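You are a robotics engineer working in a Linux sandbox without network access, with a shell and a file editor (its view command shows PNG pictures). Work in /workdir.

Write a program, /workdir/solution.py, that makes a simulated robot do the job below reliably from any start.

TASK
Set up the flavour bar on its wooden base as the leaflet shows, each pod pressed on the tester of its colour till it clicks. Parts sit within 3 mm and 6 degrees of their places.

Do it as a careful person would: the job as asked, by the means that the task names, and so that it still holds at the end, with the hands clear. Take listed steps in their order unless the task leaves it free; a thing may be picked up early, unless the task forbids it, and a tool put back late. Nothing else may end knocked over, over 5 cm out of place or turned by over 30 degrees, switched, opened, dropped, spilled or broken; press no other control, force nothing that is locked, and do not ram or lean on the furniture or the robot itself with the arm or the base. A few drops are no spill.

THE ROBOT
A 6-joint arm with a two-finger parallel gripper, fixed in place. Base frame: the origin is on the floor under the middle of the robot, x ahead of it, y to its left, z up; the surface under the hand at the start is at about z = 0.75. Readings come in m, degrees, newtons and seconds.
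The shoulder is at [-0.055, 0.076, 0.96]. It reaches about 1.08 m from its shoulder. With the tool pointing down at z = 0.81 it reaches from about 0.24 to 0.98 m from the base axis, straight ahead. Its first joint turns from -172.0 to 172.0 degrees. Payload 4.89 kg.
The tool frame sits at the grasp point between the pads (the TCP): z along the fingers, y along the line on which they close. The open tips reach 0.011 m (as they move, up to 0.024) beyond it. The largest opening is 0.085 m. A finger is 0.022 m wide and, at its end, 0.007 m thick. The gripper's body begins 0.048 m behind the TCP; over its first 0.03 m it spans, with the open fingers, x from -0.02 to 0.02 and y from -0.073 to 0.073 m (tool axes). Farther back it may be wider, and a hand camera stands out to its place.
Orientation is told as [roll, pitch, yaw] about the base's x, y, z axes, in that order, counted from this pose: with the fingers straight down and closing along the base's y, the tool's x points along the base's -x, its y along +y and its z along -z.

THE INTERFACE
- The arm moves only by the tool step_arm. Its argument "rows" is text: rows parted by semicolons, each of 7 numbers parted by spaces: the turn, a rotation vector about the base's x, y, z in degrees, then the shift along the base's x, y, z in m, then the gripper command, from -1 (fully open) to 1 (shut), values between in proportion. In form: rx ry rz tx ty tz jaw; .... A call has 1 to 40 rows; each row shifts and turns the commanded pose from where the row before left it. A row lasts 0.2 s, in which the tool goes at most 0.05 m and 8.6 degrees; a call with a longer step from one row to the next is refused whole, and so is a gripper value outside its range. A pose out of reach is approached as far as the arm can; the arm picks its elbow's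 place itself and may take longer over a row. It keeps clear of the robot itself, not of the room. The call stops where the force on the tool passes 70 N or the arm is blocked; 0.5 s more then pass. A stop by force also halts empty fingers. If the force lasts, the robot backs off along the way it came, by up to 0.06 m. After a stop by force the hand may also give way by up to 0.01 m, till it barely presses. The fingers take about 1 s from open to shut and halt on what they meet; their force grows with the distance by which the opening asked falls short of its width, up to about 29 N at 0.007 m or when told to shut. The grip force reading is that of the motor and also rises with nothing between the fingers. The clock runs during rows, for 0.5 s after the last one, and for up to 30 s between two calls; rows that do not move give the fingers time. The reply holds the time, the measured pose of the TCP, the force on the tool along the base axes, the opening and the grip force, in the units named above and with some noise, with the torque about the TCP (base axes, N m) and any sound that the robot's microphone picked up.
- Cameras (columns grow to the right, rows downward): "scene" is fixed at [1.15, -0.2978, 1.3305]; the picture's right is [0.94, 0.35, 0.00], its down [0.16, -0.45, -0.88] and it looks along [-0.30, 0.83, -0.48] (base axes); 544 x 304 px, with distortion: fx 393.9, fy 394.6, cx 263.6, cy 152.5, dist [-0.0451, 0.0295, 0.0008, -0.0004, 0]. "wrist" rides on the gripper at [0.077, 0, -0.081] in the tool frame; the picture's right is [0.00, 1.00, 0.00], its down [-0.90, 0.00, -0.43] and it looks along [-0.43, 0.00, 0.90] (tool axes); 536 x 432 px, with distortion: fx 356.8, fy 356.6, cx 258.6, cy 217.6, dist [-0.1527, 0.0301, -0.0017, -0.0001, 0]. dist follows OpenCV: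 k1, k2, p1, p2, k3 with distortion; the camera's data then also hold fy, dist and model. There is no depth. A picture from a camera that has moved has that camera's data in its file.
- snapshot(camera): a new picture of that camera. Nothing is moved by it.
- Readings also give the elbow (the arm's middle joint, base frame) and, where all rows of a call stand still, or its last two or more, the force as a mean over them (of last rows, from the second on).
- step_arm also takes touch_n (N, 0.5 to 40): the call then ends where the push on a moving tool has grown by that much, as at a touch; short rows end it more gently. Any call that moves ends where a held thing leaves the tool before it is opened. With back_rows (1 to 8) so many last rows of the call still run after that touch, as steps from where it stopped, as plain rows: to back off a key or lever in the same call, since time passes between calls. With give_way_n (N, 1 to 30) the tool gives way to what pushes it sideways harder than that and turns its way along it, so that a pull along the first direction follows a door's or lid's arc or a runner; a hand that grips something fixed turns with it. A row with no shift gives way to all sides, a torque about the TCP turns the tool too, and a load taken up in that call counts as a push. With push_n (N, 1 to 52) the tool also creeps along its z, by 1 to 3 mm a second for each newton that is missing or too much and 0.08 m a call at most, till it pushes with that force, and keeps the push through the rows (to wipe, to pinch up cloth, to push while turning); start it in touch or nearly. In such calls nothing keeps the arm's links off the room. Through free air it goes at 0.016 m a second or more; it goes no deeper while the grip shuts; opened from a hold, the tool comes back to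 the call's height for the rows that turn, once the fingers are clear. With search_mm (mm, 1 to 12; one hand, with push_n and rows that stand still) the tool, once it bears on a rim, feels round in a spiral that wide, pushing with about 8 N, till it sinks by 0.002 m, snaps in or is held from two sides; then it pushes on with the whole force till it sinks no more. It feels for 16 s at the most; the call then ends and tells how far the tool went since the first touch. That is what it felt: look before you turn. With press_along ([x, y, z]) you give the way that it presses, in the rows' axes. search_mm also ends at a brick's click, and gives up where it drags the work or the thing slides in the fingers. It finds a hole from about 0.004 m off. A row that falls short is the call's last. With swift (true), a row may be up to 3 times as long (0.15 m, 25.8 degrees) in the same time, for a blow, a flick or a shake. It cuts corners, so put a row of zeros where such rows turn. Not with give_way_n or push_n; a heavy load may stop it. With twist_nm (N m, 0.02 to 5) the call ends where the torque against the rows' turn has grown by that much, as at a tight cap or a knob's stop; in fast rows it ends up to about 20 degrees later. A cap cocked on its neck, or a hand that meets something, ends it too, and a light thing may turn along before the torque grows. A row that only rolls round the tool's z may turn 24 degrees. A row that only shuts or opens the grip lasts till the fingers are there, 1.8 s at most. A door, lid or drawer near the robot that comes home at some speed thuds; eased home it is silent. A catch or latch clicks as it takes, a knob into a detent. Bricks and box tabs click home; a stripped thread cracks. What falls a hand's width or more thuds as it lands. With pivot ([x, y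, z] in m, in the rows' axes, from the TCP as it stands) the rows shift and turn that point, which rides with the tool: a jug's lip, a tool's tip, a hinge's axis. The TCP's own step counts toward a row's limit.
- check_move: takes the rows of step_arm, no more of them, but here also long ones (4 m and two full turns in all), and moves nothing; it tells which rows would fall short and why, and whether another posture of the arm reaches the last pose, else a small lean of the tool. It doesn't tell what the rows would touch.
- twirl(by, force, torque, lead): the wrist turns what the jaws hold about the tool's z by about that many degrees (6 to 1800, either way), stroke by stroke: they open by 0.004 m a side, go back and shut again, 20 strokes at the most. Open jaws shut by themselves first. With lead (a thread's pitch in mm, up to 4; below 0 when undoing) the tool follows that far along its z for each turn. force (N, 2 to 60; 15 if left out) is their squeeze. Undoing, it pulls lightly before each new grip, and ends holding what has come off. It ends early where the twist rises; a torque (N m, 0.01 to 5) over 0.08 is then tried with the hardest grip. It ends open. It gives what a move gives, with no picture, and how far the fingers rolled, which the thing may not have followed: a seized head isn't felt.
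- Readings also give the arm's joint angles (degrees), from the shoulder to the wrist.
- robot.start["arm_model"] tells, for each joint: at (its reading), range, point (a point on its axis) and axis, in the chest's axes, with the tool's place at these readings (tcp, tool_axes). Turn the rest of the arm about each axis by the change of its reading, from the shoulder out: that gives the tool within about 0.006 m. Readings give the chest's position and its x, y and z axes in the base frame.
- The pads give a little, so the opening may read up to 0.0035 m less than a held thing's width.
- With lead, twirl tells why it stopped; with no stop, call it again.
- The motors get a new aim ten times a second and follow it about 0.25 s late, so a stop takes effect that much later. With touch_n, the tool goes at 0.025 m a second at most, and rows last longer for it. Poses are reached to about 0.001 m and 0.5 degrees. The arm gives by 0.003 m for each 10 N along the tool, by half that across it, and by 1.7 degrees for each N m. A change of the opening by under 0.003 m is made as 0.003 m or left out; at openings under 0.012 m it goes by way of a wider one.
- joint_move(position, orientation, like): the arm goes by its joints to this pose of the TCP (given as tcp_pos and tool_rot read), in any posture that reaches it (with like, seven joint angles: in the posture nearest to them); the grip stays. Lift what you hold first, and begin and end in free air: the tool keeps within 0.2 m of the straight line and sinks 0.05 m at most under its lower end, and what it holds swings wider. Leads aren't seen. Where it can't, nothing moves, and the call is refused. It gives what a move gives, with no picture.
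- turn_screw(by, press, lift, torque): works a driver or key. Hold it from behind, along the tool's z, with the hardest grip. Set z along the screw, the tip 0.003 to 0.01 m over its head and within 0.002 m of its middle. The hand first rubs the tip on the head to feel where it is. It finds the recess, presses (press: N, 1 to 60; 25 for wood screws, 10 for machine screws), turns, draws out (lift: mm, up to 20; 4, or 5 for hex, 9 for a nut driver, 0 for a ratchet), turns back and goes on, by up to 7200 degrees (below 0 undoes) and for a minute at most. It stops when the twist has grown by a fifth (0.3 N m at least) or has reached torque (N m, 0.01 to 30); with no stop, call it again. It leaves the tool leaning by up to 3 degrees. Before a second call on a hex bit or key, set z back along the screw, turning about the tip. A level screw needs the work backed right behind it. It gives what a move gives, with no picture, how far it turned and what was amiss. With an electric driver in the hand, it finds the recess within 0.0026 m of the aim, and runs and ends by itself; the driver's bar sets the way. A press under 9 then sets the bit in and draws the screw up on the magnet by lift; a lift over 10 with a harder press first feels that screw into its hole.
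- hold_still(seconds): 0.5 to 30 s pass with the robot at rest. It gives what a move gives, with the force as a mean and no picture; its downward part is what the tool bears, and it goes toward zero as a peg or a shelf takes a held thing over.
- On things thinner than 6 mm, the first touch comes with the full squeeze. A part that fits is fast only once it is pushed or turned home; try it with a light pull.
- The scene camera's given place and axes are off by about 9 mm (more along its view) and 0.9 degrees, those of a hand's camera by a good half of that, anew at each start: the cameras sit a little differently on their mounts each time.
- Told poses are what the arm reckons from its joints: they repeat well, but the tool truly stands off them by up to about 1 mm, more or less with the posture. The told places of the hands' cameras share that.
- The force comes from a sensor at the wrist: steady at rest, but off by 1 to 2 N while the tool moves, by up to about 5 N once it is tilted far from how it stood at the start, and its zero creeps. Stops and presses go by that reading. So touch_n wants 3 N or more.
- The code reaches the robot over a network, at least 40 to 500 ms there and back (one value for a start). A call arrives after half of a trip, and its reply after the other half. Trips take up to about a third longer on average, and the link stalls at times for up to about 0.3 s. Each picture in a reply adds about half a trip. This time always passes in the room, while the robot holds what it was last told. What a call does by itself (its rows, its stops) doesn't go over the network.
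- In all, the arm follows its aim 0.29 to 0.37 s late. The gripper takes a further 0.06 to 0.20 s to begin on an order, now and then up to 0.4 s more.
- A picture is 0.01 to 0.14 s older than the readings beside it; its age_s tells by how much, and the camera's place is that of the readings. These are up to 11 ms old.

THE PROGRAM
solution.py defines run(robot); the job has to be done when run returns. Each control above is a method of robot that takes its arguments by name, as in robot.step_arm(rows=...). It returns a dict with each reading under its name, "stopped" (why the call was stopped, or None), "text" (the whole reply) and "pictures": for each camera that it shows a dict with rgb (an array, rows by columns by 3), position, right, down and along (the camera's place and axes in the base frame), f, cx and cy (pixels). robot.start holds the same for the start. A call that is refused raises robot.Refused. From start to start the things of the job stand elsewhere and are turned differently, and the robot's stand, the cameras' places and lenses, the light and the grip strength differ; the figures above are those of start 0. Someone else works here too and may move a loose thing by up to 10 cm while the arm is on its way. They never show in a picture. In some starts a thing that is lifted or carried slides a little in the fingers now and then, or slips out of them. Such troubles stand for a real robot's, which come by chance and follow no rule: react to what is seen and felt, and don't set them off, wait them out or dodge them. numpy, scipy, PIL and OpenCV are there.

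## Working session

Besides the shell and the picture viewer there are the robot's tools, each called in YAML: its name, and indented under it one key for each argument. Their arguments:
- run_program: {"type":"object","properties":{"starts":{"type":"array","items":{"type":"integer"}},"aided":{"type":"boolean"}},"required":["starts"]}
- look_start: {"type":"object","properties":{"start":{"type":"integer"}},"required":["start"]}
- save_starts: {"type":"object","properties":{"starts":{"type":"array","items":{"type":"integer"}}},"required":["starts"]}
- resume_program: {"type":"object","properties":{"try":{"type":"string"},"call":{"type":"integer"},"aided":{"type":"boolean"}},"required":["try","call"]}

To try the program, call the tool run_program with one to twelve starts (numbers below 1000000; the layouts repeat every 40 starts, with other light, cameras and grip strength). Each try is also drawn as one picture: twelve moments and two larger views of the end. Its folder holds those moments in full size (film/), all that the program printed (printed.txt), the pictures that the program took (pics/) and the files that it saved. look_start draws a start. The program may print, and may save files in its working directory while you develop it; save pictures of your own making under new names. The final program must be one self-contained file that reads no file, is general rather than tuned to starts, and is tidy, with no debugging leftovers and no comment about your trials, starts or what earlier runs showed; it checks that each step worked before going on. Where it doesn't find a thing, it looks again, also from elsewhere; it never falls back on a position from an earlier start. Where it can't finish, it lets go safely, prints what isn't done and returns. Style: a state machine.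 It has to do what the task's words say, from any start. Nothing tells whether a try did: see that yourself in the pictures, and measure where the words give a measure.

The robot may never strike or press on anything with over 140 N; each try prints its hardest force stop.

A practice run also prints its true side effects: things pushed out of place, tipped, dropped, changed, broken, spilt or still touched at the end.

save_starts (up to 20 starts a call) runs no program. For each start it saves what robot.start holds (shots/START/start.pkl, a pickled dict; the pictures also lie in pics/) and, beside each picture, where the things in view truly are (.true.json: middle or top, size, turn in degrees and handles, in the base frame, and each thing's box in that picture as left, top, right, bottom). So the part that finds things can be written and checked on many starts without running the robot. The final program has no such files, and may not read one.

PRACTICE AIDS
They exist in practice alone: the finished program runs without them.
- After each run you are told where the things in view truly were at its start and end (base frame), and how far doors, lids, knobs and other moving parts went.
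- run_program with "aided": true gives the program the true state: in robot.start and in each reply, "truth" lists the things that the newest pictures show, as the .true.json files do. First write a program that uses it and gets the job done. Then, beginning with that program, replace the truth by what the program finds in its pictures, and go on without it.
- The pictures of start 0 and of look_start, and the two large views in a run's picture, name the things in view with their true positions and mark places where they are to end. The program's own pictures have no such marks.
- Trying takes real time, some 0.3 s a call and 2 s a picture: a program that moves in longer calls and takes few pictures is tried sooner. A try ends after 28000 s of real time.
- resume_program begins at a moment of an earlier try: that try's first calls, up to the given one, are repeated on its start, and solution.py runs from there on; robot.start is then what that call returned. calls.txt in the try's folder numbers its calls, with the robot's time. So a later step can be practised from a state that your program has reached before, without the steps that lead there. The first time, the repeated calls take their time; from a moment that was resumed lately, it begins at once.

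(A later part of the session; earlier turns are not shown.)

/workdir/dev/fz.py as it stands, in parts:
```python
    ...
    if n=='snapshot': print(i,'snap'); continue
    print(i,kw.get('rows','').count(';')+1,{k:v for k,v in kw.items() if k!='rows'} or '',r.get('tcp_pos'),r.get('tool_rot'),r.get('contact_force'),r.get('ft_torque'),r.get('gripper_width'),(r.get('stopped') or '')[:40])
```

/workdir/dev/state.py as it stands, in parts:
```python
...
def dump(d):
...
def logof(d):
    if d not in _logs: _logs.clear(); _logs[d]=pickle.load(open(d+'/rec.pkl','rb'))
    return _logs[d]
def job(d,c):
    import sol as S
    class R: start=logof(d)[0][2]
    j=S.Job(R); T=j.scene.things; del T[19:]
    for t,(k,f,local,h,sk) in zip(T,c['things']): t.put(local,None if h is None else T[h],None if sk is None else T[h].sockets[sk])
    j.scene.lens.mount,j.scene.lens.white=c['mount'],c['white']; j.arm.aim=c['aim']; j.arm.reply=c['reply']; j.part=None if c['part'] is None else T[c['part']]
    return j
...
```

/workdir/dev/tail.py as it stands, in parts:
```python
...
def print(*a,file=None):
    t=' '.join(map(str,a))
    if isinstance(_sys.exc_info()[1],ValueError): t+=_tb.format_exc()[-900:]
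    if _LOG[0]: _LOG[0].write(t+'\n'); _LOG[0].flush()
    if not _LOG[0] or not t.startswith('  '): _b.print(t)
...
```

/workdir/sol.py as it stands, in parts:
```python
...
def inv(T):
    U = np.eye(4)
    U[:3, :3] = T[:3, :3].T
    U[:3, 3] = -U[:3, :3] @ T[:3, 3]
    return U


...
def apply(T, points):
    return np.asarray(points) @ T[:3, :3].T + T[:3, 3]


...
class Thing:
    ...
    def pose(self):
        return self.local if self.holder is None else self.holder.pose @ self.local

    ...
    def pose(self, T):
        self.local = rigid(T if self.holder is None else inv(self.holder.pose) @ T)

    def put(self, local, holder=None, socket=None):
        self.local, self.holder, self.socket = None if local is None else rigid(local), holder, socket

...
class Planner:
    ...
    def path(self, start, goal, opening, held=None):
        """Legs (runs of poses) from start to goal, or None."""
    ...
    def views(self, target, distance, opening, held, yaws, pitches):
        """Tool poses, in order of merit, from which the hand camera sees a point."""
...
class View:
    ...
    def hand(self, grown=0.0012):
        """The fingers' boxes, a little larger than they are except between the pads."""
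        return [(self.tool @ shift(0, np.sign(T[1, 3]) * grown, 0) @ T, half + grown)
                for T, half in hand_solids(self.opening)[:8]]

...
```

```bash
cd /workdir; cat dev/sq.py; cat dev/slide.py dev/thin.py; cat dev/inject.py; cat dev/tail.py; cat dev/t.sh
```

```text
"""sq.py RUNDIRS: truth of the held flat part at the look after squaring, against the belief"""
import sys; sys.path[:0]=['/workdir','/workdir/dev']
from state import *
import sol as S,re
np.set_printoptions(suppress=True,precision=1,linewidth=200)
for d in sys.argv[1:]:
    st=dump(d); log=logof(d); L=open(d+'/trace.txt').read()
    for a,b,c in zip(st,st[1:],st[2:]):
        if a['state']!='square_up' or b['state']!='aim': continue
        j=job(d,b); i=b['call']-1; p=j.part; j.scene.hand.put(views(j,d,i,1)[0].tool)
        t=[t for t in log[i][2]['truth'] if t['name'] in(p.name,p.name+' board')]
        m=re.search(r'\[%d\] SQUARE_UP.*?push 20.0 moved (\[.*?\]) F (\[.*?\]).*?fit [a-z ]+ (\S+ n\d+ \[.*?\])'%a['call'],L,re.S)
        print(d[-7:],a['call'],p.name[:9],'true tilt',t and t[0]['tilt'],'err',t and S.apply(S.inv(p.pose),t[0]['centre'])*1e3,'|',m[1],m[2],m[3])


# ---- practice only: the belief of how a part is held is moved by a slide, to try the answer to it
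_rng=np.random.default_rng(); _SL=set()
def _slide(j,out):
    p=j.part
    if j.held and p not in _SL and _rng.random()<(1 if p.thin else 0.25):
        _SL.add(p); d,a=_rng.uniform(2,19)/1e3*(0.5 if p.kind=='pod' else 1),_rng.choice([-4,4])
        print('     ## INJECTED SLIDE',p.name,round(d*1e3),a)
        j.gripped=p.local=shift(-d*j.scene.lifted*(1,0,1))@PADS@turn('y',-a)@inv(PADS)@p.local
_wrap(Job,'lift',None,_slide)

# ---- practice only: leave out the testers and the pods
def _skip(j,out):
    for p in j.scene.parts:
        if p.kind in ('tester','pod'): j.tries[p]=99
_wrap(Job,'take_stock',None,_skip)


# ---- practice only: let go of some parts on the way, to try the recovery
_rng=np.random.default_rng(); _TODROP=[None]
_travel=Arm.travel
def _dropping(s,legs):
    j=_J[0]; fr=_sys._getframe(2).f_code.co_name
    if _TODROP[0] is None:
        P=j.scene.parts; _TODROP[0]={P[k]:'carry' if _rng.random()<0.75 else 'aim' for k in _PICK(_rng)}
    if _REPLAY[0] or _TODROP[0].get(j.held)!=fr: return _travel(s,legs)
    del _TODROP[0][j.held]; poses=[T for leg in legs for T in leg[1:]]; k=int(_rng.integers(0,len(poses)))
    print('     ## INJECTED DROP',j.held.name,k,len(poses))
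    if k: s.follow(poses[:k])
    a=_rng.uniform(0,360); T=shift(poses[k][:3,3]+UP*0.01)@twist(np.r_[0,0,0,9*np.cos(a),9*np.sin(a),0])@shift(-poses[k][:3,3])@poses[k]
    s.follow(line(s.aim,T if j.planner.kin.spare([T])>0.002 else poses[k],0.04)[1:])
    s.jaw=1-2*(j.plan.opening)/MAX_OPENING; s.follow([s.aim]*2); s.follow(line(s.aim,shift(-0.012,-0.008,0.035)@s.aim)[1:]); s.set_opening(0.0)
    raise Trouble('the held thing left the tool')
Arm.travel=_dropping
def _PICK(r): return [r.integers(4),4+r.integers(4),8+r.integers(4),12+r.integers(2),14]


# ---- development wrapper
import pickle as _pickle, traceback as _tb, sys as _sys, time as _time
np.set_printoptions(suppress=True,precision=1,linewidth=200)
_K=np.array([1e3,1e3,1e3,1,1,1])
import builtins as _b
_LOG=[None]; _REPLAY=[False]
def print(*a,file=None):
    t=' '.join(map(str,a))
    if isinstance(_sys.exc_info()[1],ValueError): t+=_tb.format_exc()[-900:]
    if _LOG[0]: _LOG[0].write(t+'\n'); _LOG[0].flush()
    if not _LOG[0] or not t.startswith('  '): _b.print(t)
class _Rec:
    def __init__(s,r): s.r=r; s.start=r.start; s.Refused=r.Refused; s.log=[('start',{},r.start)]
    def __getattr__(s,n):
        def f(**kw):
            try: out=getattr(s.r,n)(**kw)
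            except s.Refused as e: s.log.append((n,kw,{'refused':str(e)})); raise
            s.log.append((n,kw,out))
            if out.get('heard') or (out.get('stopped') and 'as much as' not in out['stopped']): print('     !![%d] heard=%s stopped=%s'%(len(s.log)-1,out.get('heard'),out.get('stopped')))
            for k in out:
                if k.startswith('out of reach'): print('     !![%d] %s %s'%(len(s.log)-1,k,out[k]))
            return out
        return f
_R=[None]; _QUIET=[0]
_fit=fit
def fit(views,thing,things,spread,frame=None):
    r=_fit(views,thing,things,spread,frame); F=thing.pose if frame is None else frame
    if not _QUIET[0]: print('       fit %-14s %.2f n%d'%(thing.name,r.score,r.count),untwist(inv(F)@r.pose@inv(thing.pose)@F)*_K)
    return r
def _wrap(cls,name,before=None,after=None):
    f=getattr(cls,name)
    def g(s,*a,**k):
        if before: before(s,*a)
        out=f(s,*a,**k)
        if after: after(s,out,*a)
        return out
    g.__name__=name; setattr(cls,name,g)
_STATES='survey calibrate take_stock locate search inspect choose_grasp choose_stop nudge approach grasp lift carry aim square_up lay insert release check judge press recover set_down review retire'.split()
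for _n in _STATES:
    if hasattr(Job,_n): _wrap(Job,_n,lambda s,n=_n:print('  [%d] %s %s'%(len(_R[0].log),n.upper(),s.part.name if s.part else '')))
_ST=[]
def _snap(j,name):
    T=j.scene.things
    _ST.append(dict(call=len(_R[0].log),state=name,part=T.index(j.part) if j.part else None,aim=j.arm.aim.copy(),reply={k:v for k,v in j.arm.reply.items() if k not in('truth','pictures')},mount=j.scene.lens.mount.copy(),white=j.scene.lens.white,
        things=[(t.kind,t.flavour,t.local,None if t.holder is None else T.index(t.holder),None if t.socket is None else t.holder.sockets.index(t.socket)) for t in T]))
for _n in _STATES: _wrap(Job,_n,lambda s,n=_n:_snap(s,n))
def _ms(s,o,v,p,*a):
    _q(-1)
    if not _QUIET[0]: print('       measure %s %d views %.2f/%.2f'%(p.name,len(v),o[0].score,o[1]),p.pose[:3,3]*1e3,'up',p.pose[2,:3]*10)
_wrap(Scene,'measure',lambda s,*a:_q(1),_ms)
def _q(d): _QUIET[0]+=d
_wrap(Scene,'discover',lambda s,*a:_q(1),lambda s,o,v,t,*a:(_q(-1),print('       discover',t.name,o,t.pose[:3,3]*1e3 if o else '')))
_wrap(Scene,'seek',lambda s,*a:_q(1),lambda s,o,v,t,*a:(_q(-1),print('       seek',t.name,o,*((t.pose[:3,3]*1e3,'up',t.pose[2,:3]*10,t.holder and t.holder.name) if o else ()))))
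_wrap(Scene,'take_stock',None,lambda s,o,v,r:print('       stock',[(t.name,round(t.socket.x*1e3)) for t in s.riders(r)]))
_wrap(Job,'calibrate',None,lambda s,o:print('       mount',s.scene.lens.mount*_K,'base',s.scene.base.pose[:3,3]*1e3))
def _plan(s,o):
    p=s.plan
    if p: print('       plan cost %.1f w%.0f open%.0f tilt %.0f/%.0f lean %s at'%(p.cost,p.grasp.width*1e3,p.opening*1e3,tilt_of(-(s.part.pose@p.grasp.local)[:3,2]),tilt_of(-(p.goal.pose@p.grasp.local)[:3,2]),max(p.grasp.lean,key=abs)),p.grasp.local[:3,3]*1e3,'goal',p.goal.holder and p.goal.holder.name,'flip' if p.goal.socket and p.goal.local[0,0]<0 else '')
_wrap(Job,'approach',lambda s:_plan(s,0))
_J=[None]
def _feel(s,o,goal,force,*a):
    j=_J[0]; x=''
    if j.held and j.goal is not None:
        home,axis=j.way_in(); x='short %.1f of %.1f'%(1e3*axis@(s.pose[:3,3]-home[:3,3]),j.goal.depth*1e3)
    print('       feel',force,o,'left %.1f'%(1e3*apart(s.pose,goal)[0]),x,'F',s.reply['contact_force'])
_wrap(Arm,'feel',None,_feel)
_wrap(Arm,'push',None,lambda s,o,p,f,d:print('       push',f,'moved',(s.pose[:3,3]-p[0][:3,3])*1e3,'F',s.reply['contact_force']))
_wrap(Arm,'set_opening',None,lambda s,o,w:print('       grip %.1f'%(s.opening*1e3)) if w==0 else None)
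def run(robot):
    if not _REPLAY[0]: _LOG[0]=open('trace.txt','w')
    r=_R[0]=_Rec(robot); t0=_time.process_time()
    try: _J[0]=Job(r); _J[0].run()
    except Exception: print(_tb.format_exc()); print('CRASH')
    finally:
        print('calls',len(r.log),'pics',sum(n=='snapshot' for n,_,_ in r.log),'cpu %.0f'%(_time.process_time()-t0),'clock',_J[0].arm.reply['clock'])
        if not _REPLAY[0]: _pickle.dump(r.log,open('rec.pkl','wb')); _pickle.dump(_ST,open('states.pkl','wb'))
t () 
{ 
    awk -v a=$2 -v b=$3 '{if(match($0,/^  \[[0-9]+\]/)){c=substr($0,4,RLENGTH-4)+0} if(c>=a&&c<=b)print}' runs/$1/trace.txt | grep -v "fit base\|rack  " | cut -c1-${4:-150}
}
```

```bash
cd /workdir; export OMP_NUM_THREADS=1; python3 dev/sq.py runs/021_* 2>&1 | cut -c1-210
```

```text
_start0 33 tobacco p true tilt 6 err [-1.8  0.5  1.1] | [-0.2 -0.9 -0.3] [-5.8, -3.7, 19.3] 0.71 n35 [-0.2  0.1 -0.  -0.   0.  -0. ]
_start0 76 menthol p true tilt 5 err [-1.2  0.2  0.8] | [-0.1  0.  -0.3] [-5.5, -3.2, 18.9] 0.61 n35 [-0.8  0.3 -0.1  0.   0.  -0. ]
_start0 110 vanilla p true tilt 0 err [-0.2  0.5 -1.3] | [ 1.5  1.  -2.4] [2.8, 3.1, 18.8] 1.00 n49 [-1.3 -0.1 -0.4 -0.  -0.1  0. ]
_start0 140 cherry pl true tilt 7 err [ 0.3  0.5 -3.1] | [ 1.7  0.7 -2.7] [3.3, 1.3, 16.0] 0.48 n51 [-0.   0.4  0.  -0.   0.  -0. ]
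_start0 313 header true tilt 3 err [ 1.7 -1.   3.9] | [-0.1  1.2 -0.1] [-1.2, -5.4, 20.4] 0.68 n65 [-0.2 -0.6 -0.2 -0.  -0.2  0.2]
_start0 332 header true tilt 16 err [ 1.4 -0.3 20. ] | [-0.6  0.3 -0. ] [-2.1, -5.5, 20.8] 0.61 n66 [ 0.5 -0.2  0.2  0.   0.2  0.1]
_start0 350 header true tilt 12 err [ 2.  -0.  14.2] | [ 0.9  0.4 -0. ] [-1.4, -4.9, 20.6] 0.67 n69 [ 0.4 -0.4  0.2  0.   0.2  0.1]
_start0 402 header true tilt 0 err [-0.7  0.5 -0.3] | [ 0.7  0.5 -0.2] [-1.4, -4.3, 19.9] 1.00 n21 [-0.2 -0.5 -0.   0.1 -0.   0.1]
start21 31 tobacco p true tilt 5 err [-0.3 -1.  -0.1] | [-0.   0.4 -0.4] [-3.4, -2.5, 19.4] 0.35 n39 [-0.3 -0.1 -0.1  0.   0.   0. ]
start21 75 menthol p true tilt 4 err [-0.8 -0.2 -0.7] | [ 0.2 -0.6 -0. ] [-2.9, -2.6, 20.5] 1.00 n13 [ 2.2  0.1  0.2  0.   0.1 -0. ]
start21 109 vanilla p true tilt 20 err [4.  0.  3.5] | [-0.   0.4 -0.2] [-2.7, -0.4, 19.7] 0.30 n49 [-0.2  0.4 -0.  -0.  -0.  -0. ]
start21 567 vanilla p true tilt 0 err [ 0.7 -0.5 -0.7] | [ 0.6  0.2 -0. ] [-3.7, -5.3, 19.9] 1.00 n27 [-0.4 -0.7 -0.6 -0.  -0.1  0.1]
start21 615 vanilla p true tilt 0 err [-0.1  0.1 -1.5] | [-0.2 -0.1 -0. ] [-3.3, -5.1, 19.7] 1.00 n27 [-0.9  0.2 -0.5 -0.  -0.  -0. ]
start25 31 tobacco p true tilt 4 err [1.9 0.2 0.1] | [-0.3  0.  -0. ] [-2.7, -1.4, 20.6] 0.42 n28 [ 1.7 -0.2  0.3 -0.   0.1  0. ]
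start25 77 menthol p true tilt 4 err [-1.1  0.1 -1. ] | [ 0.5  0.2 -0.1] [-3.0, -2.1, 19.7] 1.00 n26 [ 0.8 -0.1  0.4 -0.  -0.2  0. ]
start25 110 vanilla p true tilt 20 err [ 4.  -0.4  3.9] | [-0.1  0.2 -0.2] [-3.7, -2.8, 20.4] 0.31 n19 [-0.  -0.1  0.  -0.  -0.  -0. ]
start25 153 vanilla p true tilt 21 err [ 0.1 -0.1  3.7] | [-0.2 -0.2 -0.1] [-3.8, -2.9, 20.3] 0.68 n39 [-0.5  0.   0.  -0.  -0.   0. ]
start25 197 vanilla p true tilt 19 err [-2.9  0.4  3.6] | [ 0.2 -0.3 -0.1] [-4.3, -4.5, 20.7] 0.55 n26 [-2.6 -0.   0.2 -0.   0.1  0. ]
start25 239 vanilla p true tilt 19 err [-3.5 -0.   3.9] | [-0.3 -0.3 -0.1] [-4.3, -2.8, 20.5] 0.23 n26 [-0.1  0.2 -0.   0.   0.   0. ]
start25 283 vanilla p true tilt 19 err [-3.6 -0.5  4.1] | [-0.3  0.1 -0.1] [-5.7, -3.7, 20.1] 0.38 n26 [-0.1  0.2 -0.  -0.  -0.   0. ]
_start3 31 tobacco p true tilt 4 err [ 1.5  0.8 -0.2] | [ 0.5 -0.   0. ] [-4.4, -0.8, 21.0] 0.54 n23 [ 2.6  0.2  0.3  0.  -0.  -0. ]
_start3 77 menthol p true tilt 3 err [ 3.4  0.3 -1. ] | [ 0.4 -0.3 -0. ] [-4.0, -1.1, 21.0] 0.37 n24 [ 1.2 -0.   0.3 -0.  -0.  -0. ]
_start3 125 menthol p true tilt 3 err [ 3.3  0.6 -0.4] | [ 0.1 -0.1 -0. ] [-4.3, -1.1, 21.0] 0.59 n24 [ 3.4  0.4  0.4  0.  -0.  -0. ]
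_start3 175 menthol p true tilt 4 err [3.4 0.5 0.7] | [0.2 0.1 0. ] [-3.9, -1.6, 20.8] 0.51 n27 [ 1.8  0.3  0.4 -0.   0.2 -0. ]
_start3 223 menthol p true tilt 3 err [-0.4 -0.8 -0.5] | [ 0.4 -0.1 -0. ] [-3.0, -1.2, 19.6] 0.90 n24 [ 2.3  0.1  0.7  0.  -0.1 -0. ]
_start3 250 vanilla p true tilt 5 err [0.1 0.3 0.9] | [-0.7  0.6 -1. ] [-4.1, -0.7, 18.9] 0.54 n32 [ 2.4  0.2  0.1 -0.  -0.1 -0. ]
_start3 386 menthol p true tilt 1 err [-0.  -0.1 -0.8] | [ 0.2  0.1 -0.4] [-3.9, -1.6, 19.6] 0.62 n26 [ 0.8  0.1  0.1 -0.  -0.  -0. ]
_start3 478 header true tilt 1 err [-0.3  0.7 -0.3] | [-0.5  1.5 -9.5] [-4.8, 1.5, 12.0] 0.33 n34 [ 0.   0.6  0.  -0.1  0.  -0.1]
start36 33 tobacco p true tilt 1 err [-0.5  0.4  0.1] | [ 1.2  0.7 -2.4] [0.4, 1.0, 17.7] 0.95 n32 [-0.7 -0.1  0.1  0.   0.  -0. ]
start36 61 menthol p true tilt 3 err [2.  0.5 1.8] | [ 0.8 -0.2 -0.1] [-2.6, -2.4, 19.9] 0.56 n32 [-0.2  0.4  0.   0.  -0.   0. ]
start36 104 vanilla p true tilt 5 err [-0.4  1.5  1.2] | [ 0.  0. -0.] [-3.0, -2.5, 18.9] 0.62 n14 [-2.  -0.1  0.3  0.  -0.1  0. ]
start36 138 cherry pl true tilt 5 err [1.3 1.3 1.3] | [ 0.1 -0.5 -0.1] [-3.2, -2.3, 19.8] 0.84 n16 [-3.1  0.1  0.3 -0.   0.1 -0. ]
start36 209 header true tilt 0 err [-2.6  0.4 -1. ] | [-1.3  2.3 -4.3] [-4.1, 5.4, 15.3] 0.60 n27 [-0.   0.6  0.  -0.1 -0.   0. ]
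start50 31 tobacco p true tilt 5 err [-1.1 -0.9  0.7] | [ 0.5  0.8 -0.2] [-3.7, 0.3, 21.2] 0.60 n36 [-1.  -0.  -0.2  0.   0.  -0. ]
start50 64 menthol p true tilt 8 err [-2.  -0.5  1. ] | [ 0.1  0.8 -0.5] [-2.7, -0.1, 20.2] 0.61 n35 [-0.9  0.  -0.2 -0.   0.  -0. ]
start50 107 vanilla p true tilt 1 err [ 0.4 -0.1 -0.3] | [ 1.2 -1.1 -1.6] [-1.9, -3.8, 17.0] 0.66 n49 [-0.3 -0.6 -0.   0.  -0.   0. ]
start50 267 header true tilt 0 err [-1.4  0.2 -1.8] | [ 1.1 -2.1 -5.3] [0.4, -3.6, 18.1] 0.97 n68 [-0.9 -0.3 -0.  -0.1 -0.3  0.2]
start54 31 tobacco p true tilt 2 err [-0.9  0.6  0.1] | [ 0.5  1.2 -1.5] [0.6, 2.6, 17.0] 0.82 n33 [ 1.3  0.  -0.2 -0.   0.   0. ]
start54 59 menthol p true tilt 1 err [-0.4  0.3  0.4] | [ 0.4  1.1 -2.2] [0.3, 3.0, 18.2] 0.94 n33 [-0.2  0.  -0.  -0.   0.1  0. ]
start54 89 vanilla p true tilt 0 err [ 1.3 -0.9  0. ] | [ 0.6 -0.2 -2.2] [-2.9, -3.2, 16.5] 0.51 n11 [ 1.6 -0.  -0.2 -0.   0.  -0. ]
start54 137 vanilla p true tilt 1 err [-0.6 -0.1  0.3] | [ 0.4  0.3 -0.1] [-3.7, -1.8, 19.4] 1.00 n12 [ 2.2 -0.  -0.3  0.  -0.   0. ]
start54 165 cherry pl true tilt 5 err [ 0.6 -0.4  1.1] | [-0.3 -0.1 -0.1] [-2.9, -0.8, 19.4] 1.00 n25 [-1.6 -0.   0.4  0.   0.1 -0. ]
start54 245 header true tilt 0 err [ 1.1 -0.1 -0.7] | [ 1.6  0.4 -1.5] [0.0, -4.4, 19.6] 0.88 n50 [-0.2 -0.6 -0.  -0.   0.  -0.2]
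_start8 31 tobacco p true tilt 4 err [ 1.  -0.8 -1.4] | [ 0.7  0.3 -0.1] [-1.9, -2.8, 20.4] 0.47 n26 [ 0.8  0.   0.3 -0.  -0.  -0. ]
_start8 65 menthol p true tilt 3 err [ 0.4 -0.4 -1.4] | [-0.4  0.8 -1. ] [-1.9, 0.3, 17.8] 0.85 n36 [-1.  -0.7 -0.1  0.   0.   0.1]
_start8 93 vanilla p true tilt 4 err [-1.3 -0.1 -0.7] | [ 0.7  0.2 -0. ] [-5.4, -1.2, 18.8] 0.67 n32 [-0.7 -0.6 -0.1  0.  -0.   0. ]
_start8 136 cherry pl true tilt 3 err [-0.9 -0.1 -1.8] | [-0.   0.1  0. ] [-5.3, -1.4, 19.9] 0.65 n32 [-1.1 -0.1 -0.1  0.  -0.   0. ]
_start8 242 header true tilt 0 err [-0.1 -0.4 -2.8] | [ 0.6  0.1 -0.1] [1.0, -2.9, 19.6] 0.58 n50 [ 0.1 -0.3 -0.  -0.   0.   0.1]
```

```bash
cd /workdir; cat src/p2_plan.py
```

```text
# ------------------------------------------------------------------ planning

Grasp = namedtuple("Grasp", "cost local width lean")  # local: the tool in the part's frame
Plan = namedtuple("Plan", "grasp opening goal cost")
Nudge = namedtuple("Nudge", "tool travel pressing")


class Goal(namedtuple("Goal", "holder socket local depth cost")):
    """A place for a part in the holder's frame (the room's if None), depth deep in a hole."""

    @property
    def pose(self):
        return self.local if self.holder is None else self.holder.pose @ self.local


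HOVER = 0.011
STAND_OFF = 0.022
DRAG = 0.025
LEAST_OPENING = 0.0125
GRIP_DEPTH = {"plate": 0.02, "tester": 0.026, "pod": 0.0135, "post": 0.03, "header": 0.018}


def line(A, B, step=0.012):
    """Poses on the straight way from A to B, both included."""
    d = B[:3, 3] - A[:3, 3]
    spin = untwist(B @ inv(A))[3:]
    n = int(max(1, np.ceil(np.linalg.norm(d) / step), np.ceil(np.linalg.norm(spin) / 5)))
    return [shift(A[:3, 3] + d * k / n) @ twist(np.r_[0, 0, 0, spin * k / n]) @ shift(-A[:3, 3]) @ A
            for k in range(n + 1)]


def to_coords(T):
    """A tool pose as position, tilt and yaw; the yaw is unwrapped to suit the last joint."""
    z = T[:3, 2]
    tilt = unit(np.cross(-UP, z)) * tilt_of(-z)
    level = twist(np.r_[0, 0, 0, -tilt]) @ T @ DOWN_TOOL
    ahead = np.degrees(np.arctan2(T[1, 3], T[0, 3])) - 8
    yaw = ahead + (np.degrees(np.arctan2(level[1, 0], level[0, 0])) - ahead + 180) % 360 - 180
    return np.r_[T[:3, 3], tilt[:2], yaw]


def from_coords(c):
    return twist(np.r_[c[:5], 0]) @ turn("z", c[5]) @ DOWN_TOOL


def stride(a, b, step=0.04, angle=8.0):
    """How many steps the way between two sets of coordinates takes."""
    return max(np.linalg.norm(b[:3] - a[:3]) / step,
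               (np.linalg.norm(b[3:5] - a[3:5]) + abs(b[5] - a[5])) / angle)


def sweep(a, b, step=0.04, angle=8.0):
    n = int(max(1, np.ceil(stride(a, b, step, angle))))
    return [from_coords(a + (b - a) * k / n) for k in range(n + 1)]


def upright(part, lean=(0, 0, 0)):
    """The pose of a part stood upright in its socket, or tipped within the socket's play."""
    foot = shift(0, 0, 0.006 - part.size[2] / 2)
    spot = shift((part.local @ foot)[:3, 3]) @ turn("z", heading(part.local[:3, 0]))
    return part.holder.pose @ spot @ twist(np.r_[0, 0, 0, lean]) @ inv(foot)


def leaning(part, lean):
    """The pose in which a part is taken."""
    return upright(part, lean) if any(lean) else part.pose


def lies_flat(part):
    return part.thin and abs(part.pose[2, :3]).argmax() == 1


def opening_for(width, wide=False):
    return max(width + (0.012 if wide else 0.006), LEAST_OPENING)


def floor_under(part, T):
    return min(part.lowest(T), TABLE_Z + MAT) - 0.004


def way_up(T):
    """The direction in which a part at a pose is lifted off or set in."""
    return T[:3, 2] if T[2, 2] > 0.99 else UP


def way_out(tool):
    """The direction in which the open hand comes to a part and leaves it."""
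    return UP if abs(tool[2, 1]) < 0.5 else -tool[:3, 2]


def grasps(part):
    """All ways to take the part as it stands or lies."""
    R = part.pose[:3, :3]
    vertical = int(abs(R[2]).argmax())
    up = np.eye(3)[vertical] * np.sign(R[2, vertical])
    stands, flat = vertical == 2, lies_flat(part)
    pad = np.stack(np.meshgrid(np.linspace(-0.01, 0.01, 11), np.arange(0.001, 0.037, 0.002)), -1)
    found = []
    for closing in {0, 1, 2} - {vertical}:
        width = part.size[closing]
        in_a_row = part.kind == "plate" and closing == 0 and part.socket is not None
        if width > 0.07 or in_a_row:
            continue
        lengthwise = 3 - vertical - closing
        along = np.eye(3)[lengthwise]
        face = part.boxes[-1] if closing == 2 else part.boxes[0]
        length, height = face.size[lengthwise], face.size[vertical]
        room = length / 2 - (0.008 if stands else 0.005 if flat else 0.001)
        offsets = np.linspace(-room, room, 15 if length > 0.1 else 9 if part.socket else 5) if room > 0.005 else [0.0]
        full = GRIP_DEPTH[part.kind] if stands else min(0.02, (height + part.size[vertical]) / 2 - 0.001)
        if flat:
            depths = [0.001]
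        else:
            depths = [full] if part.socket else [full, full - 0.002, 0.6 * full]
        thin_side = closing == 1 and part.kind in ("tester", "pod", "post")
        leans = (0, -2, 2, -3, 3) + (-4, 4) * (part.kind == "header") if part.socket and closing == 1 else (0,)
        for depth, pitch, offset in itertools.product(depths, range(-70, 71, 5 if length > 0.1 else 10), offsets):
            pitch = pitch + (0 if stands or abs(pitch) < 25 else 5 * np.sign(pitch))
            s, c = np.sin(np.radians(pitch)), np.cos(np.radians(pitch))
            z = s * along - c * up
            sink = depth - 0.011 * abs(s) * (not stands or part.kind == "pod")
            bite = min(sink, height / 2) if not stands else sink / 2
            lead = np.clip(0.022 * s, -0.0075, 0.0075) if flat else min(bite * s / c, 0.012 * s, key=abs)
            tip = face.centre + up * (height / 2 - sink) + along * (offset + lead)
            tip[closing] = 0.0
            points = tip + pad[..., :1] * (c * along + s * up) - pad[..., 1:] * z - face.centre
            area = ((abs(points @ along) < length / 2) & (abs(points @ up) < height / 2)).sum() * 4.0
            most = min(length, 0.022) * min(full, height) * 1e6
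            if area < 0.3 * most and not flat:
                continue
            for side, lean in itertools.product((1, -1), leans):
                y = np.eye(3)[closing] * side
                G = shift(tip - z * tip_reach(width))
                G[:3, :3] = np.c_[np.cross(y, z), y, z]
                cost = (12 * abs(offset) + 1.5 * max(0, 1 - area / most) + 0.1 * lean ** 2 + 4 * (1 - depth / depths[0])
                        + 1.0 * thin_side + 0.5 * (closing == 2))
                found.append(Grasp(cost, G, width, tuple(along * lean)))
    return found


def wander(a, b, free):
    """A winding route between two sets of coordinates, grown in free steps from either end, or None."""
    random = np.random.default_rng(0)
    trees = [[a]], [[b]]
    for k in range(500):
        own, other = trees[k % 2], trees[1 - k % 2]
        aim = a + (b - a) * random.random(6)
        aim = aim * np.r_[1, 1, 1, [random.random()] * 2, 1] + random.normal((0, 0, 0.08, 0, 0, 0), (0.1, 0.1, 0.1, 15, 15, 35))
        route = min(own, key=lambda r: stride(r[-1], aim))
        step = route[-1] + (aim - route[-1]) * min(1.0, random.uniform(0.5, 3) / stride(route[-1], aim))
        if free(route[-1], step):
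            own.append(route + [step])
            back = min(other, key=lambda r: stride(r[-1], step))
            if free(step, back[-1]):
                whole = own[-1] + back[::-1]
                route = [0]
                while route[-1] < len(whole) - 1:
                    i = route[-1]
                    route.append(next(j for j in range(len(whole) - 1, i, -1) if j == i + 1 or free(whole[i], whole[j])))
                return [whole[i] for i in route][::-1 if k % 2 else 1]
    return None


class Planner:
    """Chooses grasps, views and paths that the arm can reach and that touch nothing."""

    def __init__(self, kinematics, things):
        self.kin, self.things = kinematics, things

    def obstacles(self, without=()):
        return stack([s for t in self.things if t.known and not any(t.rides_on(w) for w in without)
                      for s in t.solids()])

    def gaps(self, tools, opening, obstacles, load=(), floor=TABLE_Z + MAT):
        """The clearance of hand, load and arm at each of the tool poses; the fingertips may go down to floor."""
        tools = np.asarray(tools)
        local, half = stack(hand_solids(opening) + list(load))
        boxes = tools[:, None] @ local
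        low = boxes[..., 2, 3] - (abs(boxes[..., 2, :3]) * half).sum(-1) - TABLE_Z - MAT
        low[:, 8:11] -= 0.02
        low[:, :4] += TABLE_Z + MAT - floor
        near = box_gaps(boxes.reshape(-1, 4, 4), np.tile(half, (len(tools), 1)), *obstacles).reshape(low.shape)
        _, _, chain, radii = self.kin.posture(tools)
        B, b_half = obstacles
        inside = (chain[:, :, None, None] - B[:, None, :3, 3]) @ B[:, :3, :3]
        distance = np.linalg.norm(np.maximum(abs(inside[..., 0, :]) - b_half, 0), axis=-1).min(-1, initial=1.0)
        return np.c_[low, near, np.minimum(distance, chain[..., 2] - TABLE_Z - 0.05) - radii].min(1)

    def gap(self, tools, opening, obstacles, load=(), floor=TABLE_Z + MAT):
        return self.gaps(tools, opening, obstacles, load, floor).min()

    def path(self, start, goal, opening, held=None):
        """Legs (runs of poses) from start to goal, or None."""
        obstacles = self.obstacles([held] if held else [])
        load = held.solids(held.local) if held else ()
        a, b = to_coords(start), to_coords(goal)
        ends = [self.gap([T], opening, obstacles, load) for T in (start, goal)]
        if ends[1] < -0.001:
            return None
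        reach = min(self.kin.spare([start]), self.kin.spare([goal]), 0.003) - 0.0005
        tried = {}

        def free(p, q, wanted=0.02):
            key = (p.tobytes(), q.tobytes(), wanted)
            if key not in tried:
                tools = np.array(sweep(p, q, 0.012, 4))
                need = np.full(len(tools), wanted)
                for end, room in zip((start, goal), ends):
                    away = np.linalg.norm(tools[:, :3, 3] - end[:3, 3], axis=1)
                    need = np.minimum(need, room - 0.002 + 12.5 * wanted * np.maximum(away - 0.04, 0))
                levels = np.floor(need / 0.003).astype(int)
                tried[key] = self.kin.spare(tools) > reach and all(
                    self.gap(tools[levels == k], opening, obstacles, load) > need[levels == k].min()
                    for k in np.unique(levels))
            return tried[key]

        def vias(c):
            inward = -unit(np.r_[c[:2] - self.kin.shoulder[:2], 0])
            moves = [UP * rise + inward * back
                     for rise in (0.02, 0.05, 0.09, 0.14, 0.2) for back in (0, 0.03, 0.08, 0.16)]
            moves += [inward * back + np.cross(UP, inward) * aside + UP * rise
                      for back in (0.08, 0.2) for aside in (-0.08, 0, 0.08) for rise in (0, 0.03, 0.1)]
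            return [c] + [c + np.r_[m, 0, 0, 0] for m in moves]

        def length(route):
            return sum(stride(p, q) + 2 * (p is not q) for p, q in zip(route, route[1:]))

        if not free(a, b):
            firsts = [p for p in vias(a) if p is a or free(a, p)]
            lasts = [q for q in vias(b) if q is b or free(q, b)]
            routes = sorted(([a, p, q, b] for p in firsts for q in lasts), key=length)
            route = next((r for r in routes[:150] + routes[150::12] if free(r[1], r[2])), None)
            route = route or wander(a, b, lambda p, q: free(p, q, 0.012))
        else:
            route = [a, b]
        return route and [sweep(p, q) for p, q in zip(route, route[1:]) if p is not q]

    def views(self, target, distance, opening, held, yaws, pitches):
        """Tool poses, in order of merit, from which the hand camera sees a point."""
        obstacles = self.obstacles([held] if held else [])
        load = held.solids(held.local) if held else ()
        ahead = np.degrees(np.arctan2(target[1], target[0]))
        for more, pitch, yaw in itertools.product((0, 0.04, 0.08, 0.14), pitches, yaws):
            T = turn("z", ahead + yaw) @ turn("y", pitch) @ DOWN_TOOL
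            ray = unit(CAMERA_ALONG + (0.12, 0, 0))
            T[:3, 3] = target - T[:3, :3] @ (CAMERA_AT + ray * (distance + more))
            if self.kin.spare([T]) > 0.01 and self.gap([T], opening, obstacles, load) > 0.025:
                yield T

    def stand_off(self, part, T, tool, opening):
        """How far the open hand must back away to be well clear of the part at pose T."""
        local, half = stack(hand_solids(opening)[:2])
        out = way_out(tool)
        tips = tool @ local
        nearest = (tips[:, :3, 3] @ out - (abs(out @ tips[:, :3, :3]) * half).sum(-1)).min()
        return T[:3, 3] @ out + abs(out @ T[:3, :3]) @ part.size / 2 - nearest + STAND_OFF

    def handling(self, part, T, grasp, opening, depth, obstacles):
        """The clearance and the spare reach of the hand at a part, down to it and up from it."""
        tool = T @ grasp.local
        out = way_out(tool)
        away = shift(out * self.stand_off(part, T, tool, opening)) @ tool
        lifted = shift(way_up(T) * (depth + HOVER + 0.004)) @ tool
        spare = self.kin.spare([tool, away, lifted])
        if spare < 0.001:
            return -1.0, spare
        floor = floor_under(part, T)
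        run = line(tool, away)
        palm, palm_half = stack(hand_solids(opening)[6:])
        return min(self.gap(run, opening, obstacles, floor=floor),
                   self.gap(line(tool, lifted), grasp.width, obstacles, floor=floor),
                   box_gaps(tool @ palm[2:], palm_half[2:], *stack(part.solids(T))).min()), spare

    def plan(self, part, goals, barred=()):
        """The best grasp with which the part can be taken and set at one of the goals."""
        obstacles = self.obstacles([part])
        depth = part.socket.depth if part.socket else 0.0
        usable = [g for g in grasps(part)
                  if not any(np.less(apart(g.local, b.local), (0.006, 15)).all() for b in barred)]
        if not usable or not goals:
            return None
        leans = {lean: leaning(part, lean) for lean in {g.lean for g in usable}}
        local = np.array([g.local for g in usable])

        def posture_cost(tools):
            spare, roll, _, _ = self.kin.posture(tools)
            tilt = np.degrees(np.arccos(np.clip(-tools[:, 2, 2], -1, 1)))
            cost = (tilt / 45) ** 2 + 0.01 * tilt + 0.3 * (roll / 150) ** 4
            return np.where((spare < 0.001) | (abs(roll) > self.kin.roll_limit - 4) | (tilt > 95), np.inf, cost)

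        def blocked(tools, chosen, T):
            """A quick test of many grasps at once."""
            result, widths = ~chosen, np.array([g.width for g in usable])
            for width in set(widths[chosen]):
                k = chosen & (widths == width)
                result[k] = self.gaps(tools[k], opening_for(width), obstacles, floor=floor_under(part, T)) < 0.001
            return result

        tools = np.array([leans[g.lean] for g in usable]) @ local
        taking = [g.cost for g in usable] + posture_cost(tools)
        taking[blocked(tools, np.isfinite(taking), part.pose)] = np.inf
        costs = np.array([taking + posture_cost(goal.pose @ local) + goal.cost for goal in goals])
        best, best_cost, picks, shut, tested = None, np.inf, {}, {}, Counter()
        for j, k in zip(*np.unravel_index(np.argsort(costs, axis=None), costs.shape)):
            if costs[j, k] >= best_cost:
                break
            grasp, goal = usable[k], goals[j]
            tested[j] += 1
            if tested[j] == 4:
                shut[j] = blocked(goal.pose @ local, costs[j] < best_cost, goal.pose)
            if j in shut and shut[j][k]:
                continue
            for wide in (True, False):
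                opening = opening_for(grasp.width, wide)
                if (k, wide) not in picks:
                    picks[k, wide] = self.handling(part, leans[grasp.lean], grasp, opening, depth, obstacles)
                gap, spare = picks[k, wide]
                if gap > 0.001:
                    gap, spare = np.minimum((gap, spare), self.handling(
                        part, goal.pose, grasp, opening, goal.depth, obstacles))
                cost = costs[j, k] + 0.4 * (not wide) + 400 * max(0, 0.005 - gap) + 200 * max(0, 0.01 - spare)
                if gap > 0.001 and cost < best_cost:
                    best, best_cost = Plan(grasp, opening, goal, cost), cost
        return best

    def pushing(self, part, spot, axis, travel):
        """A pose of the shut fingertips on a spot of the part, free to go on by travel."""
        obstacles = self.obstacles([part])
        inward = unit(np.r_[spot[:2] - self.kin.shoulder[:2], 0])
        upright = turn(unit(np.cross(UP, axis)), tilt_of(axis))
        own_yaw = np.degrees(np.arctan2(part.pose[1, 0], part.pose[0, 0]))
        ahead = np.degrees(np.arctan2(spot[1], spot[0]))
        yaws = sorted(own_yaw + np.arange(0, 360, 45), key=lambda a: (a - own_yaw) % 90 * 9 + abs((a - ahead + 180) % 360 - 180))
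        for tilt, yaw in itertools.product((0, 4, 8, 15), yaws):
            T = shift(spot) @ turn(np.cross(inward, UP), tilt) @ upright @ turn("z", yaw) @ DOWN_TOOL
            T = T @ shift(0, 0, -tip_reach(0))
            run = line(shift(axis * STAND_OFF / 2) @ T, T) + line(T, shift(travel) @ T)
            if self.kin.spare(run) > 0.004 and self.gap(run, 0.0, obstacles, floor=TABLE_Z - MAT) > 0.002:
                return T
        return None

    def drags(self, part):
        """Level shifts that take a loose part away from its neighbours, the best first."""
        obstacles = self.obstacles([part])

        def room(move):
            return box_gaps(*stack(part.solids(shift(move + UP * MAT) @ part.pose)), *obstacles).min()

        moves = [apply(turn("z", a), (DRAG, 0, 0)) for a in range(0, 360, 15)]
        free = [m for m in moves if min(room(m * k) for k in (0.15, 0.3, 0.6)) > room(0 * m) - 0.0005]
        return sorted(free, key=lambda m: -room(m))

    def nudges(self, part):
        """Ways to shift a loose part with the shut fingertips: pressing on its top, and pushing from behind."""
        body, half = part.solids()[0]
        middle, upward, longest = body[:3, 3], abs(body[2, :3]).argmax(), half.argmax()
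        top = middle + body[:3, upward] * np.sign(body[2, upward]) * half[upward]
        tall = abs(body[2, :3]) @ half * 2
        from_above, from_behind = [], []
        for move in self.drags(part):
            way = unit(move)
            if upward != 2 and half[upward] < 0.015:
                ahead = 0.6 * half[longest] * body[:3, longest] * np.sign(way @ body[:3, longest])
                tools = (self.pushing(part, spot, UP, move) for spot in (top, top + ahead))
                from_above += [Nudge(tool, move, True) for tool in tools if tool is not None][:1]
            if tall > 0.008:
                behind = middle - way * ((half / (abs(way @ body[:3, :3]) + 1e-9)).min() + 0.018)
                behind[2] = part.lowest() + max(0.005, 0.3 * tall)
                tool = self.pushing(part, behind, UP, move + way * 0.008)
                from_behind += [Nudge(tool, move + way * 0.008, False)] * (tool is not None)
        return [ways for ways in (from_above, from_behind) if ways]
```

```bash
cd /workdir; export OMP_NUM_THREADS=1; cat dev/state.py; cat > dev/cop.py <<'E'
"""cop.py RUNDIRS: centre of pressure under the squaring push"""
import sys; sys.path[:0]=['/workdir','/workdir/dev']
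from state import *
import sol as S,re
np.set_printoptions(suppress=True,precision=1,linewidth=200)
for d in sys.argv[1:]:
    st=dump(d); log=logof(d)
    for a,b in zip(st,st[1:]):
        if a['state']!='square_up' or b['state']!='aim': continue
        j=job(d,b); i=b['call']-1; p=j.part; j.scene.hand.put(views(j,d,i,1)[0].tool)
        t=[t for t in log[i][2]['truth'] if t['name'] in(p.name,p.name+' board')]
        k=[k for k in range(a['call'],i) if 'push_n' in log[k][1]][0]
        r,r0=log[k][2],log[k-2][2]
        F=np.subtract(r['contact_force'],r0['contact_force']); M=np.subtract(r['ft_torque'],r0['ft_torque'])
        tcp=np.array(r['tcp_pos']); P=p.pose
        edge=S.apply(P,(0,0,-p.size[2]/2))+tcp-j.scene.hand.pose[:3,3]
        Me=M+np.cross(tcp-edge,F)
        print(d[-7:],a['call'],p.name[:9],'tilt',t and t[0]['tilt'],'F',F,'cop %.0f'%(-1e3*Me@P[:3,1]/F[2]),'pad x %.0f'%(1e3*(S.inv(p.local)@S.PADS)[0,3]), 'grip',r['gripper_force'])
E
python3 dev/cop.py runs/021_start{0,3,36,50,54,8} 2>&1 | cut -c1-150
```

```text
"""state(run,call): a Job of the present sol.py with the world as that run's own program knew it just before that call"""
from replay import *
import importlib.util,io,contextlib,os,numpy as np
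def dump(d):
    f=d+'/states.pkl'
    if os.path.exists(f): return pickle.load(open(f,'rb'))
    src=open(d+'/solution.py').read(); inj='practice only: let go' in src
    S=type(sys)('own'); exec(src,S.__dict__); S._REPLAY[0]=True; R=Replay(d); out=[]
    if inj:
        import re
        drops=[(int(m[1])) for m in re.finditer(r'\[(\d+)\] CARRY [a-z ]+\n\s+## INJECTED',open(d+'/trace.txt').read())]
        def tr(s,legs):
            if R.i+1 in drops and sys._getframe(2).f_code.co_name=='carry':
                i=R.i+1
                while not (R.log[i][2].get('gripper_width',1)<0.001 and R.log[i][1]['rows'].count(';')==0): i+=1
                R.i=i+1; S._R[0].log+=R.log[len(S._R[0].log):i+2]; s.reply=R.log[i+1][2]; s.aim=s.pose; s.jaw=1
            else: S._travel(s,legs)
        S.Arm.travel=tr
    def snap(j,name):
        T=j.scene.things
        out.append(dict(call=R.i+1,state=name,part=T.index(j.part) if j.part else None,aim=j.arm.aim.copy(),reply=j.arm.reply if R.i else None,mount=j.scene.lens.mount.copy(),white=j.scene.lens.white,
            things=[(t.kind,t.flavour,t.local,None if t.holder is None else T.index(t.holder),None if t.socket is None else t.holder.sockets.index(t.socket)) for t in T]))
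    for n in S._STATES:
        if hasattr(S.Job,n): S._wrap(S.Job,n,lambda j,n=n:snap(j,n))
    with contextlib.redirect_stdout(io.StringIO()) as o:
        try: S.run(R)
        except Stop: pass
    if 'DIVERGED' in o.getvalue(): print(d,o.getvalue()[-200:])
    pickle.dump(out,open(f,'wb')); return out
_logs={}
def logof(d):
    if d not in _logs: _logs.clear(); _logs[d]=pickle.load(open(d+'/rec.pkl','rb'))
    return _logs[d]
def job(d,c):
    import sol as S
    class R: start=logof(d)[0][2]
    j=S.Job(R); T=j.scene.things; del T[19:]
    for t,(k,f,local,h,sk) in zip(T,c['things']): t.put(local,None if h is None else T[h],None if sk is None else T[h].sockets[sk])
    j.scene.lens.mount,j.scene.lens.white=c['mount'],c['white']; j.arm.aim=c['aim']; j.arm.reply=c['reply']; j.part=None if c['part'] is None else T[c['part']]
    return j
def state(d,call,name=None): return job(d,next(c for c in dump(d) if c['call']>=call and name in(None,c['state'])))
def views(j,d,call,n):
    import sol as S
    from scipy.spatial.transform import Rotation as Rot
    log=logof(d); out=[]
    for i in [i for i in range(call,len(log)) if log[i][0]=='snapshot'][:n]:
        r=next(log[k][2] for k in range(i,0,-1) if log[k][0]!='snapshot'); T=S.shift(np.array(r['tcp_pos'])); T[:3,:3]=Rot.from_euler('xyz',r['tool_rot'],degrees=True).as_matrix()
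        p=log[i][2]['pictures']['wrist']; v=S.View(p,j.scene.lens,T@S.DOWN_TOOL,max(0,r['gripper_width'])); v.raw=p['rgb']; v.call=i; t=log[i][2].get('truth'); v.truth=t['things'] if isinstance(t,dict) else t; out.append(v)
    return out
if __name__=='__main__':
    for d in sys.argv[1:]: print(d,len(dump(d)),dump(d)[-1]['call'])
_start0 33 tobacco p tilt 6 F [-5.4 -3.1 19.2] cop 12 pad x -5 grip 24.8
_start0 76 menthol p tilt 5 F [-6.5 -2.1 18.9] cop 24 pad x -5 grip 25.1
_start0 110 vanilla p tilt 0 F [ 3.   3.7 18.8] cop -14 pad x 12 grip 25.1
_start0 140 cherry pl tilt 7 F [ 3.2  1.5 16.5] cop -13 pad x 12 grip 25.2
_start0 313 header tilt 3 F [-2.2 -2.8 21.4] cop -63 pad x -64 grip 24.8
_start0 332 header tilt 16 F [-1.9 -3.4 21.9] cop -67 pad x -65 grip 25.0
_start0 350 header tilt 12 F [-0.9 -3.9 22. ] cop -80 pad x -65 grip 24.8
_start0 402 header tilt 0 F [-1.8 -2.8 20.5] cop -11 pad x -0 grip 24.9
_start3 31 tobacco p tilt 4 F [-4.1 -0.2 21.1] cop -21 pad x -5 grip 33.0
_start3 77 menthol p tilt 3 F [-3.4 -1.  20.5] cop -13 pad x -5 grip 33.3
_start3 125 menthol p tilt 3 F [-4.2 -1.5 20.1] cop -14 pad x -4 grip 33.1
_start3 175 menthol p tilt 4 F [-3.6 -1.2 20.6] cop -11 pad x -4 grip 33.5
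_start3 223 menthol p tilt 3 F [-3.  -1.3 19.4] cop -19 pad x -7 grip 32.4
_start3 250 vanilla p tilt 5 F [-4.6 -1.3 18.6] cop -16 pad x 6 grip 32.5
_start3 386 menthol p tilt 1 F [-3.6 -0.9 19.1] cop -11 pad x -6 grip 33.3
_start3 478 header tilt 1 F [-4.1  1.7 11.6] cop -50 pad x -1 grip 33.4
start36 33 tobacco p tilt 1 F [ 0.5  1.3 17.9] cop 21 pad x -5 grip 28.7
start36 61 menthol p tilt 3 F [-4.2 -3.1 20.7] cop -22 pad x -5 grip 28.6
start36 104 vanilla p tilt 5 F [-3.3 -2.2 19.3] cop 19 pad x 13 grip 28.9
start36 138 cherry pl tilt 5 F [-3.  -2.  20.3] cop 21 pad x 14 grip 28.5
start36 209 header tilt 0 F [-5.1  5.5 14.3] cop -79 pad x -34 grip 28.6
start50 31 tobacco p tilt 5 F [-3.6  0.2 21.3] cop 19 pad x -5 grip 32.6
start50 64 menthol p tilt 8 F [-2.6 -0.4 20. ] cop 10 pad x -5 grip 33.3
start50 107 vanilla p tilt 1 F [-1.7 -3.5 17.7] cop -10 pad x 12 grip 32.4
start50 267 header tilt 0 F [ 0.  -4.6 18.2] cop -32 pad x -0 grip 32.8
start54 31 tobacco p tilt 2 F [ 0.6  2.7 17. ] cop 25 pad x -6 grip 31.2
start54 59 menthol p tilt 1 F [ 0.   3.2 18.1] cop 22 pad x -5 grip 31.3
start54 89 vanilla p tilt 0 F [-3.1 -3.4 16.3] cop -12 pad x 13 grip 32.2
start54 137 vanilla p tilt 1 F [-3.5 -1.6 19.4] cop 17 pad x 11 grip 31.6
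start54 165 cherry pl tilt 5 F [-4.1 -0.3 19.2] cop 14 pad x 7 grip 31.8
start54 245 header tilt 0 F [ 0.8 -3.8 19.3] cop -32 pad x -11 grip 31.9
_start8 31 tobacco p tilt 4 F [-2.6 -4.  20.4] cop -21 pad x -5 grip 33.9
_start8 65 menthol p tilt 3 F [-2.5  0.4 18.5] cop 15 pad x -5 grip 33.7
_start8 93 vanilla p tilt 4 F [-4.5 -0.9 18.7] cop 20 pad x 5 grip 34.1
_start8 136 cherry pl tilt 3 F [-4.4 -1.3 19.4] cop 15 pad x 6 grip 34.1
_start8 242 header tilt 0 F [-1.3 -4.2 19.2] cop -13 pad x 0 grip 34.4
```

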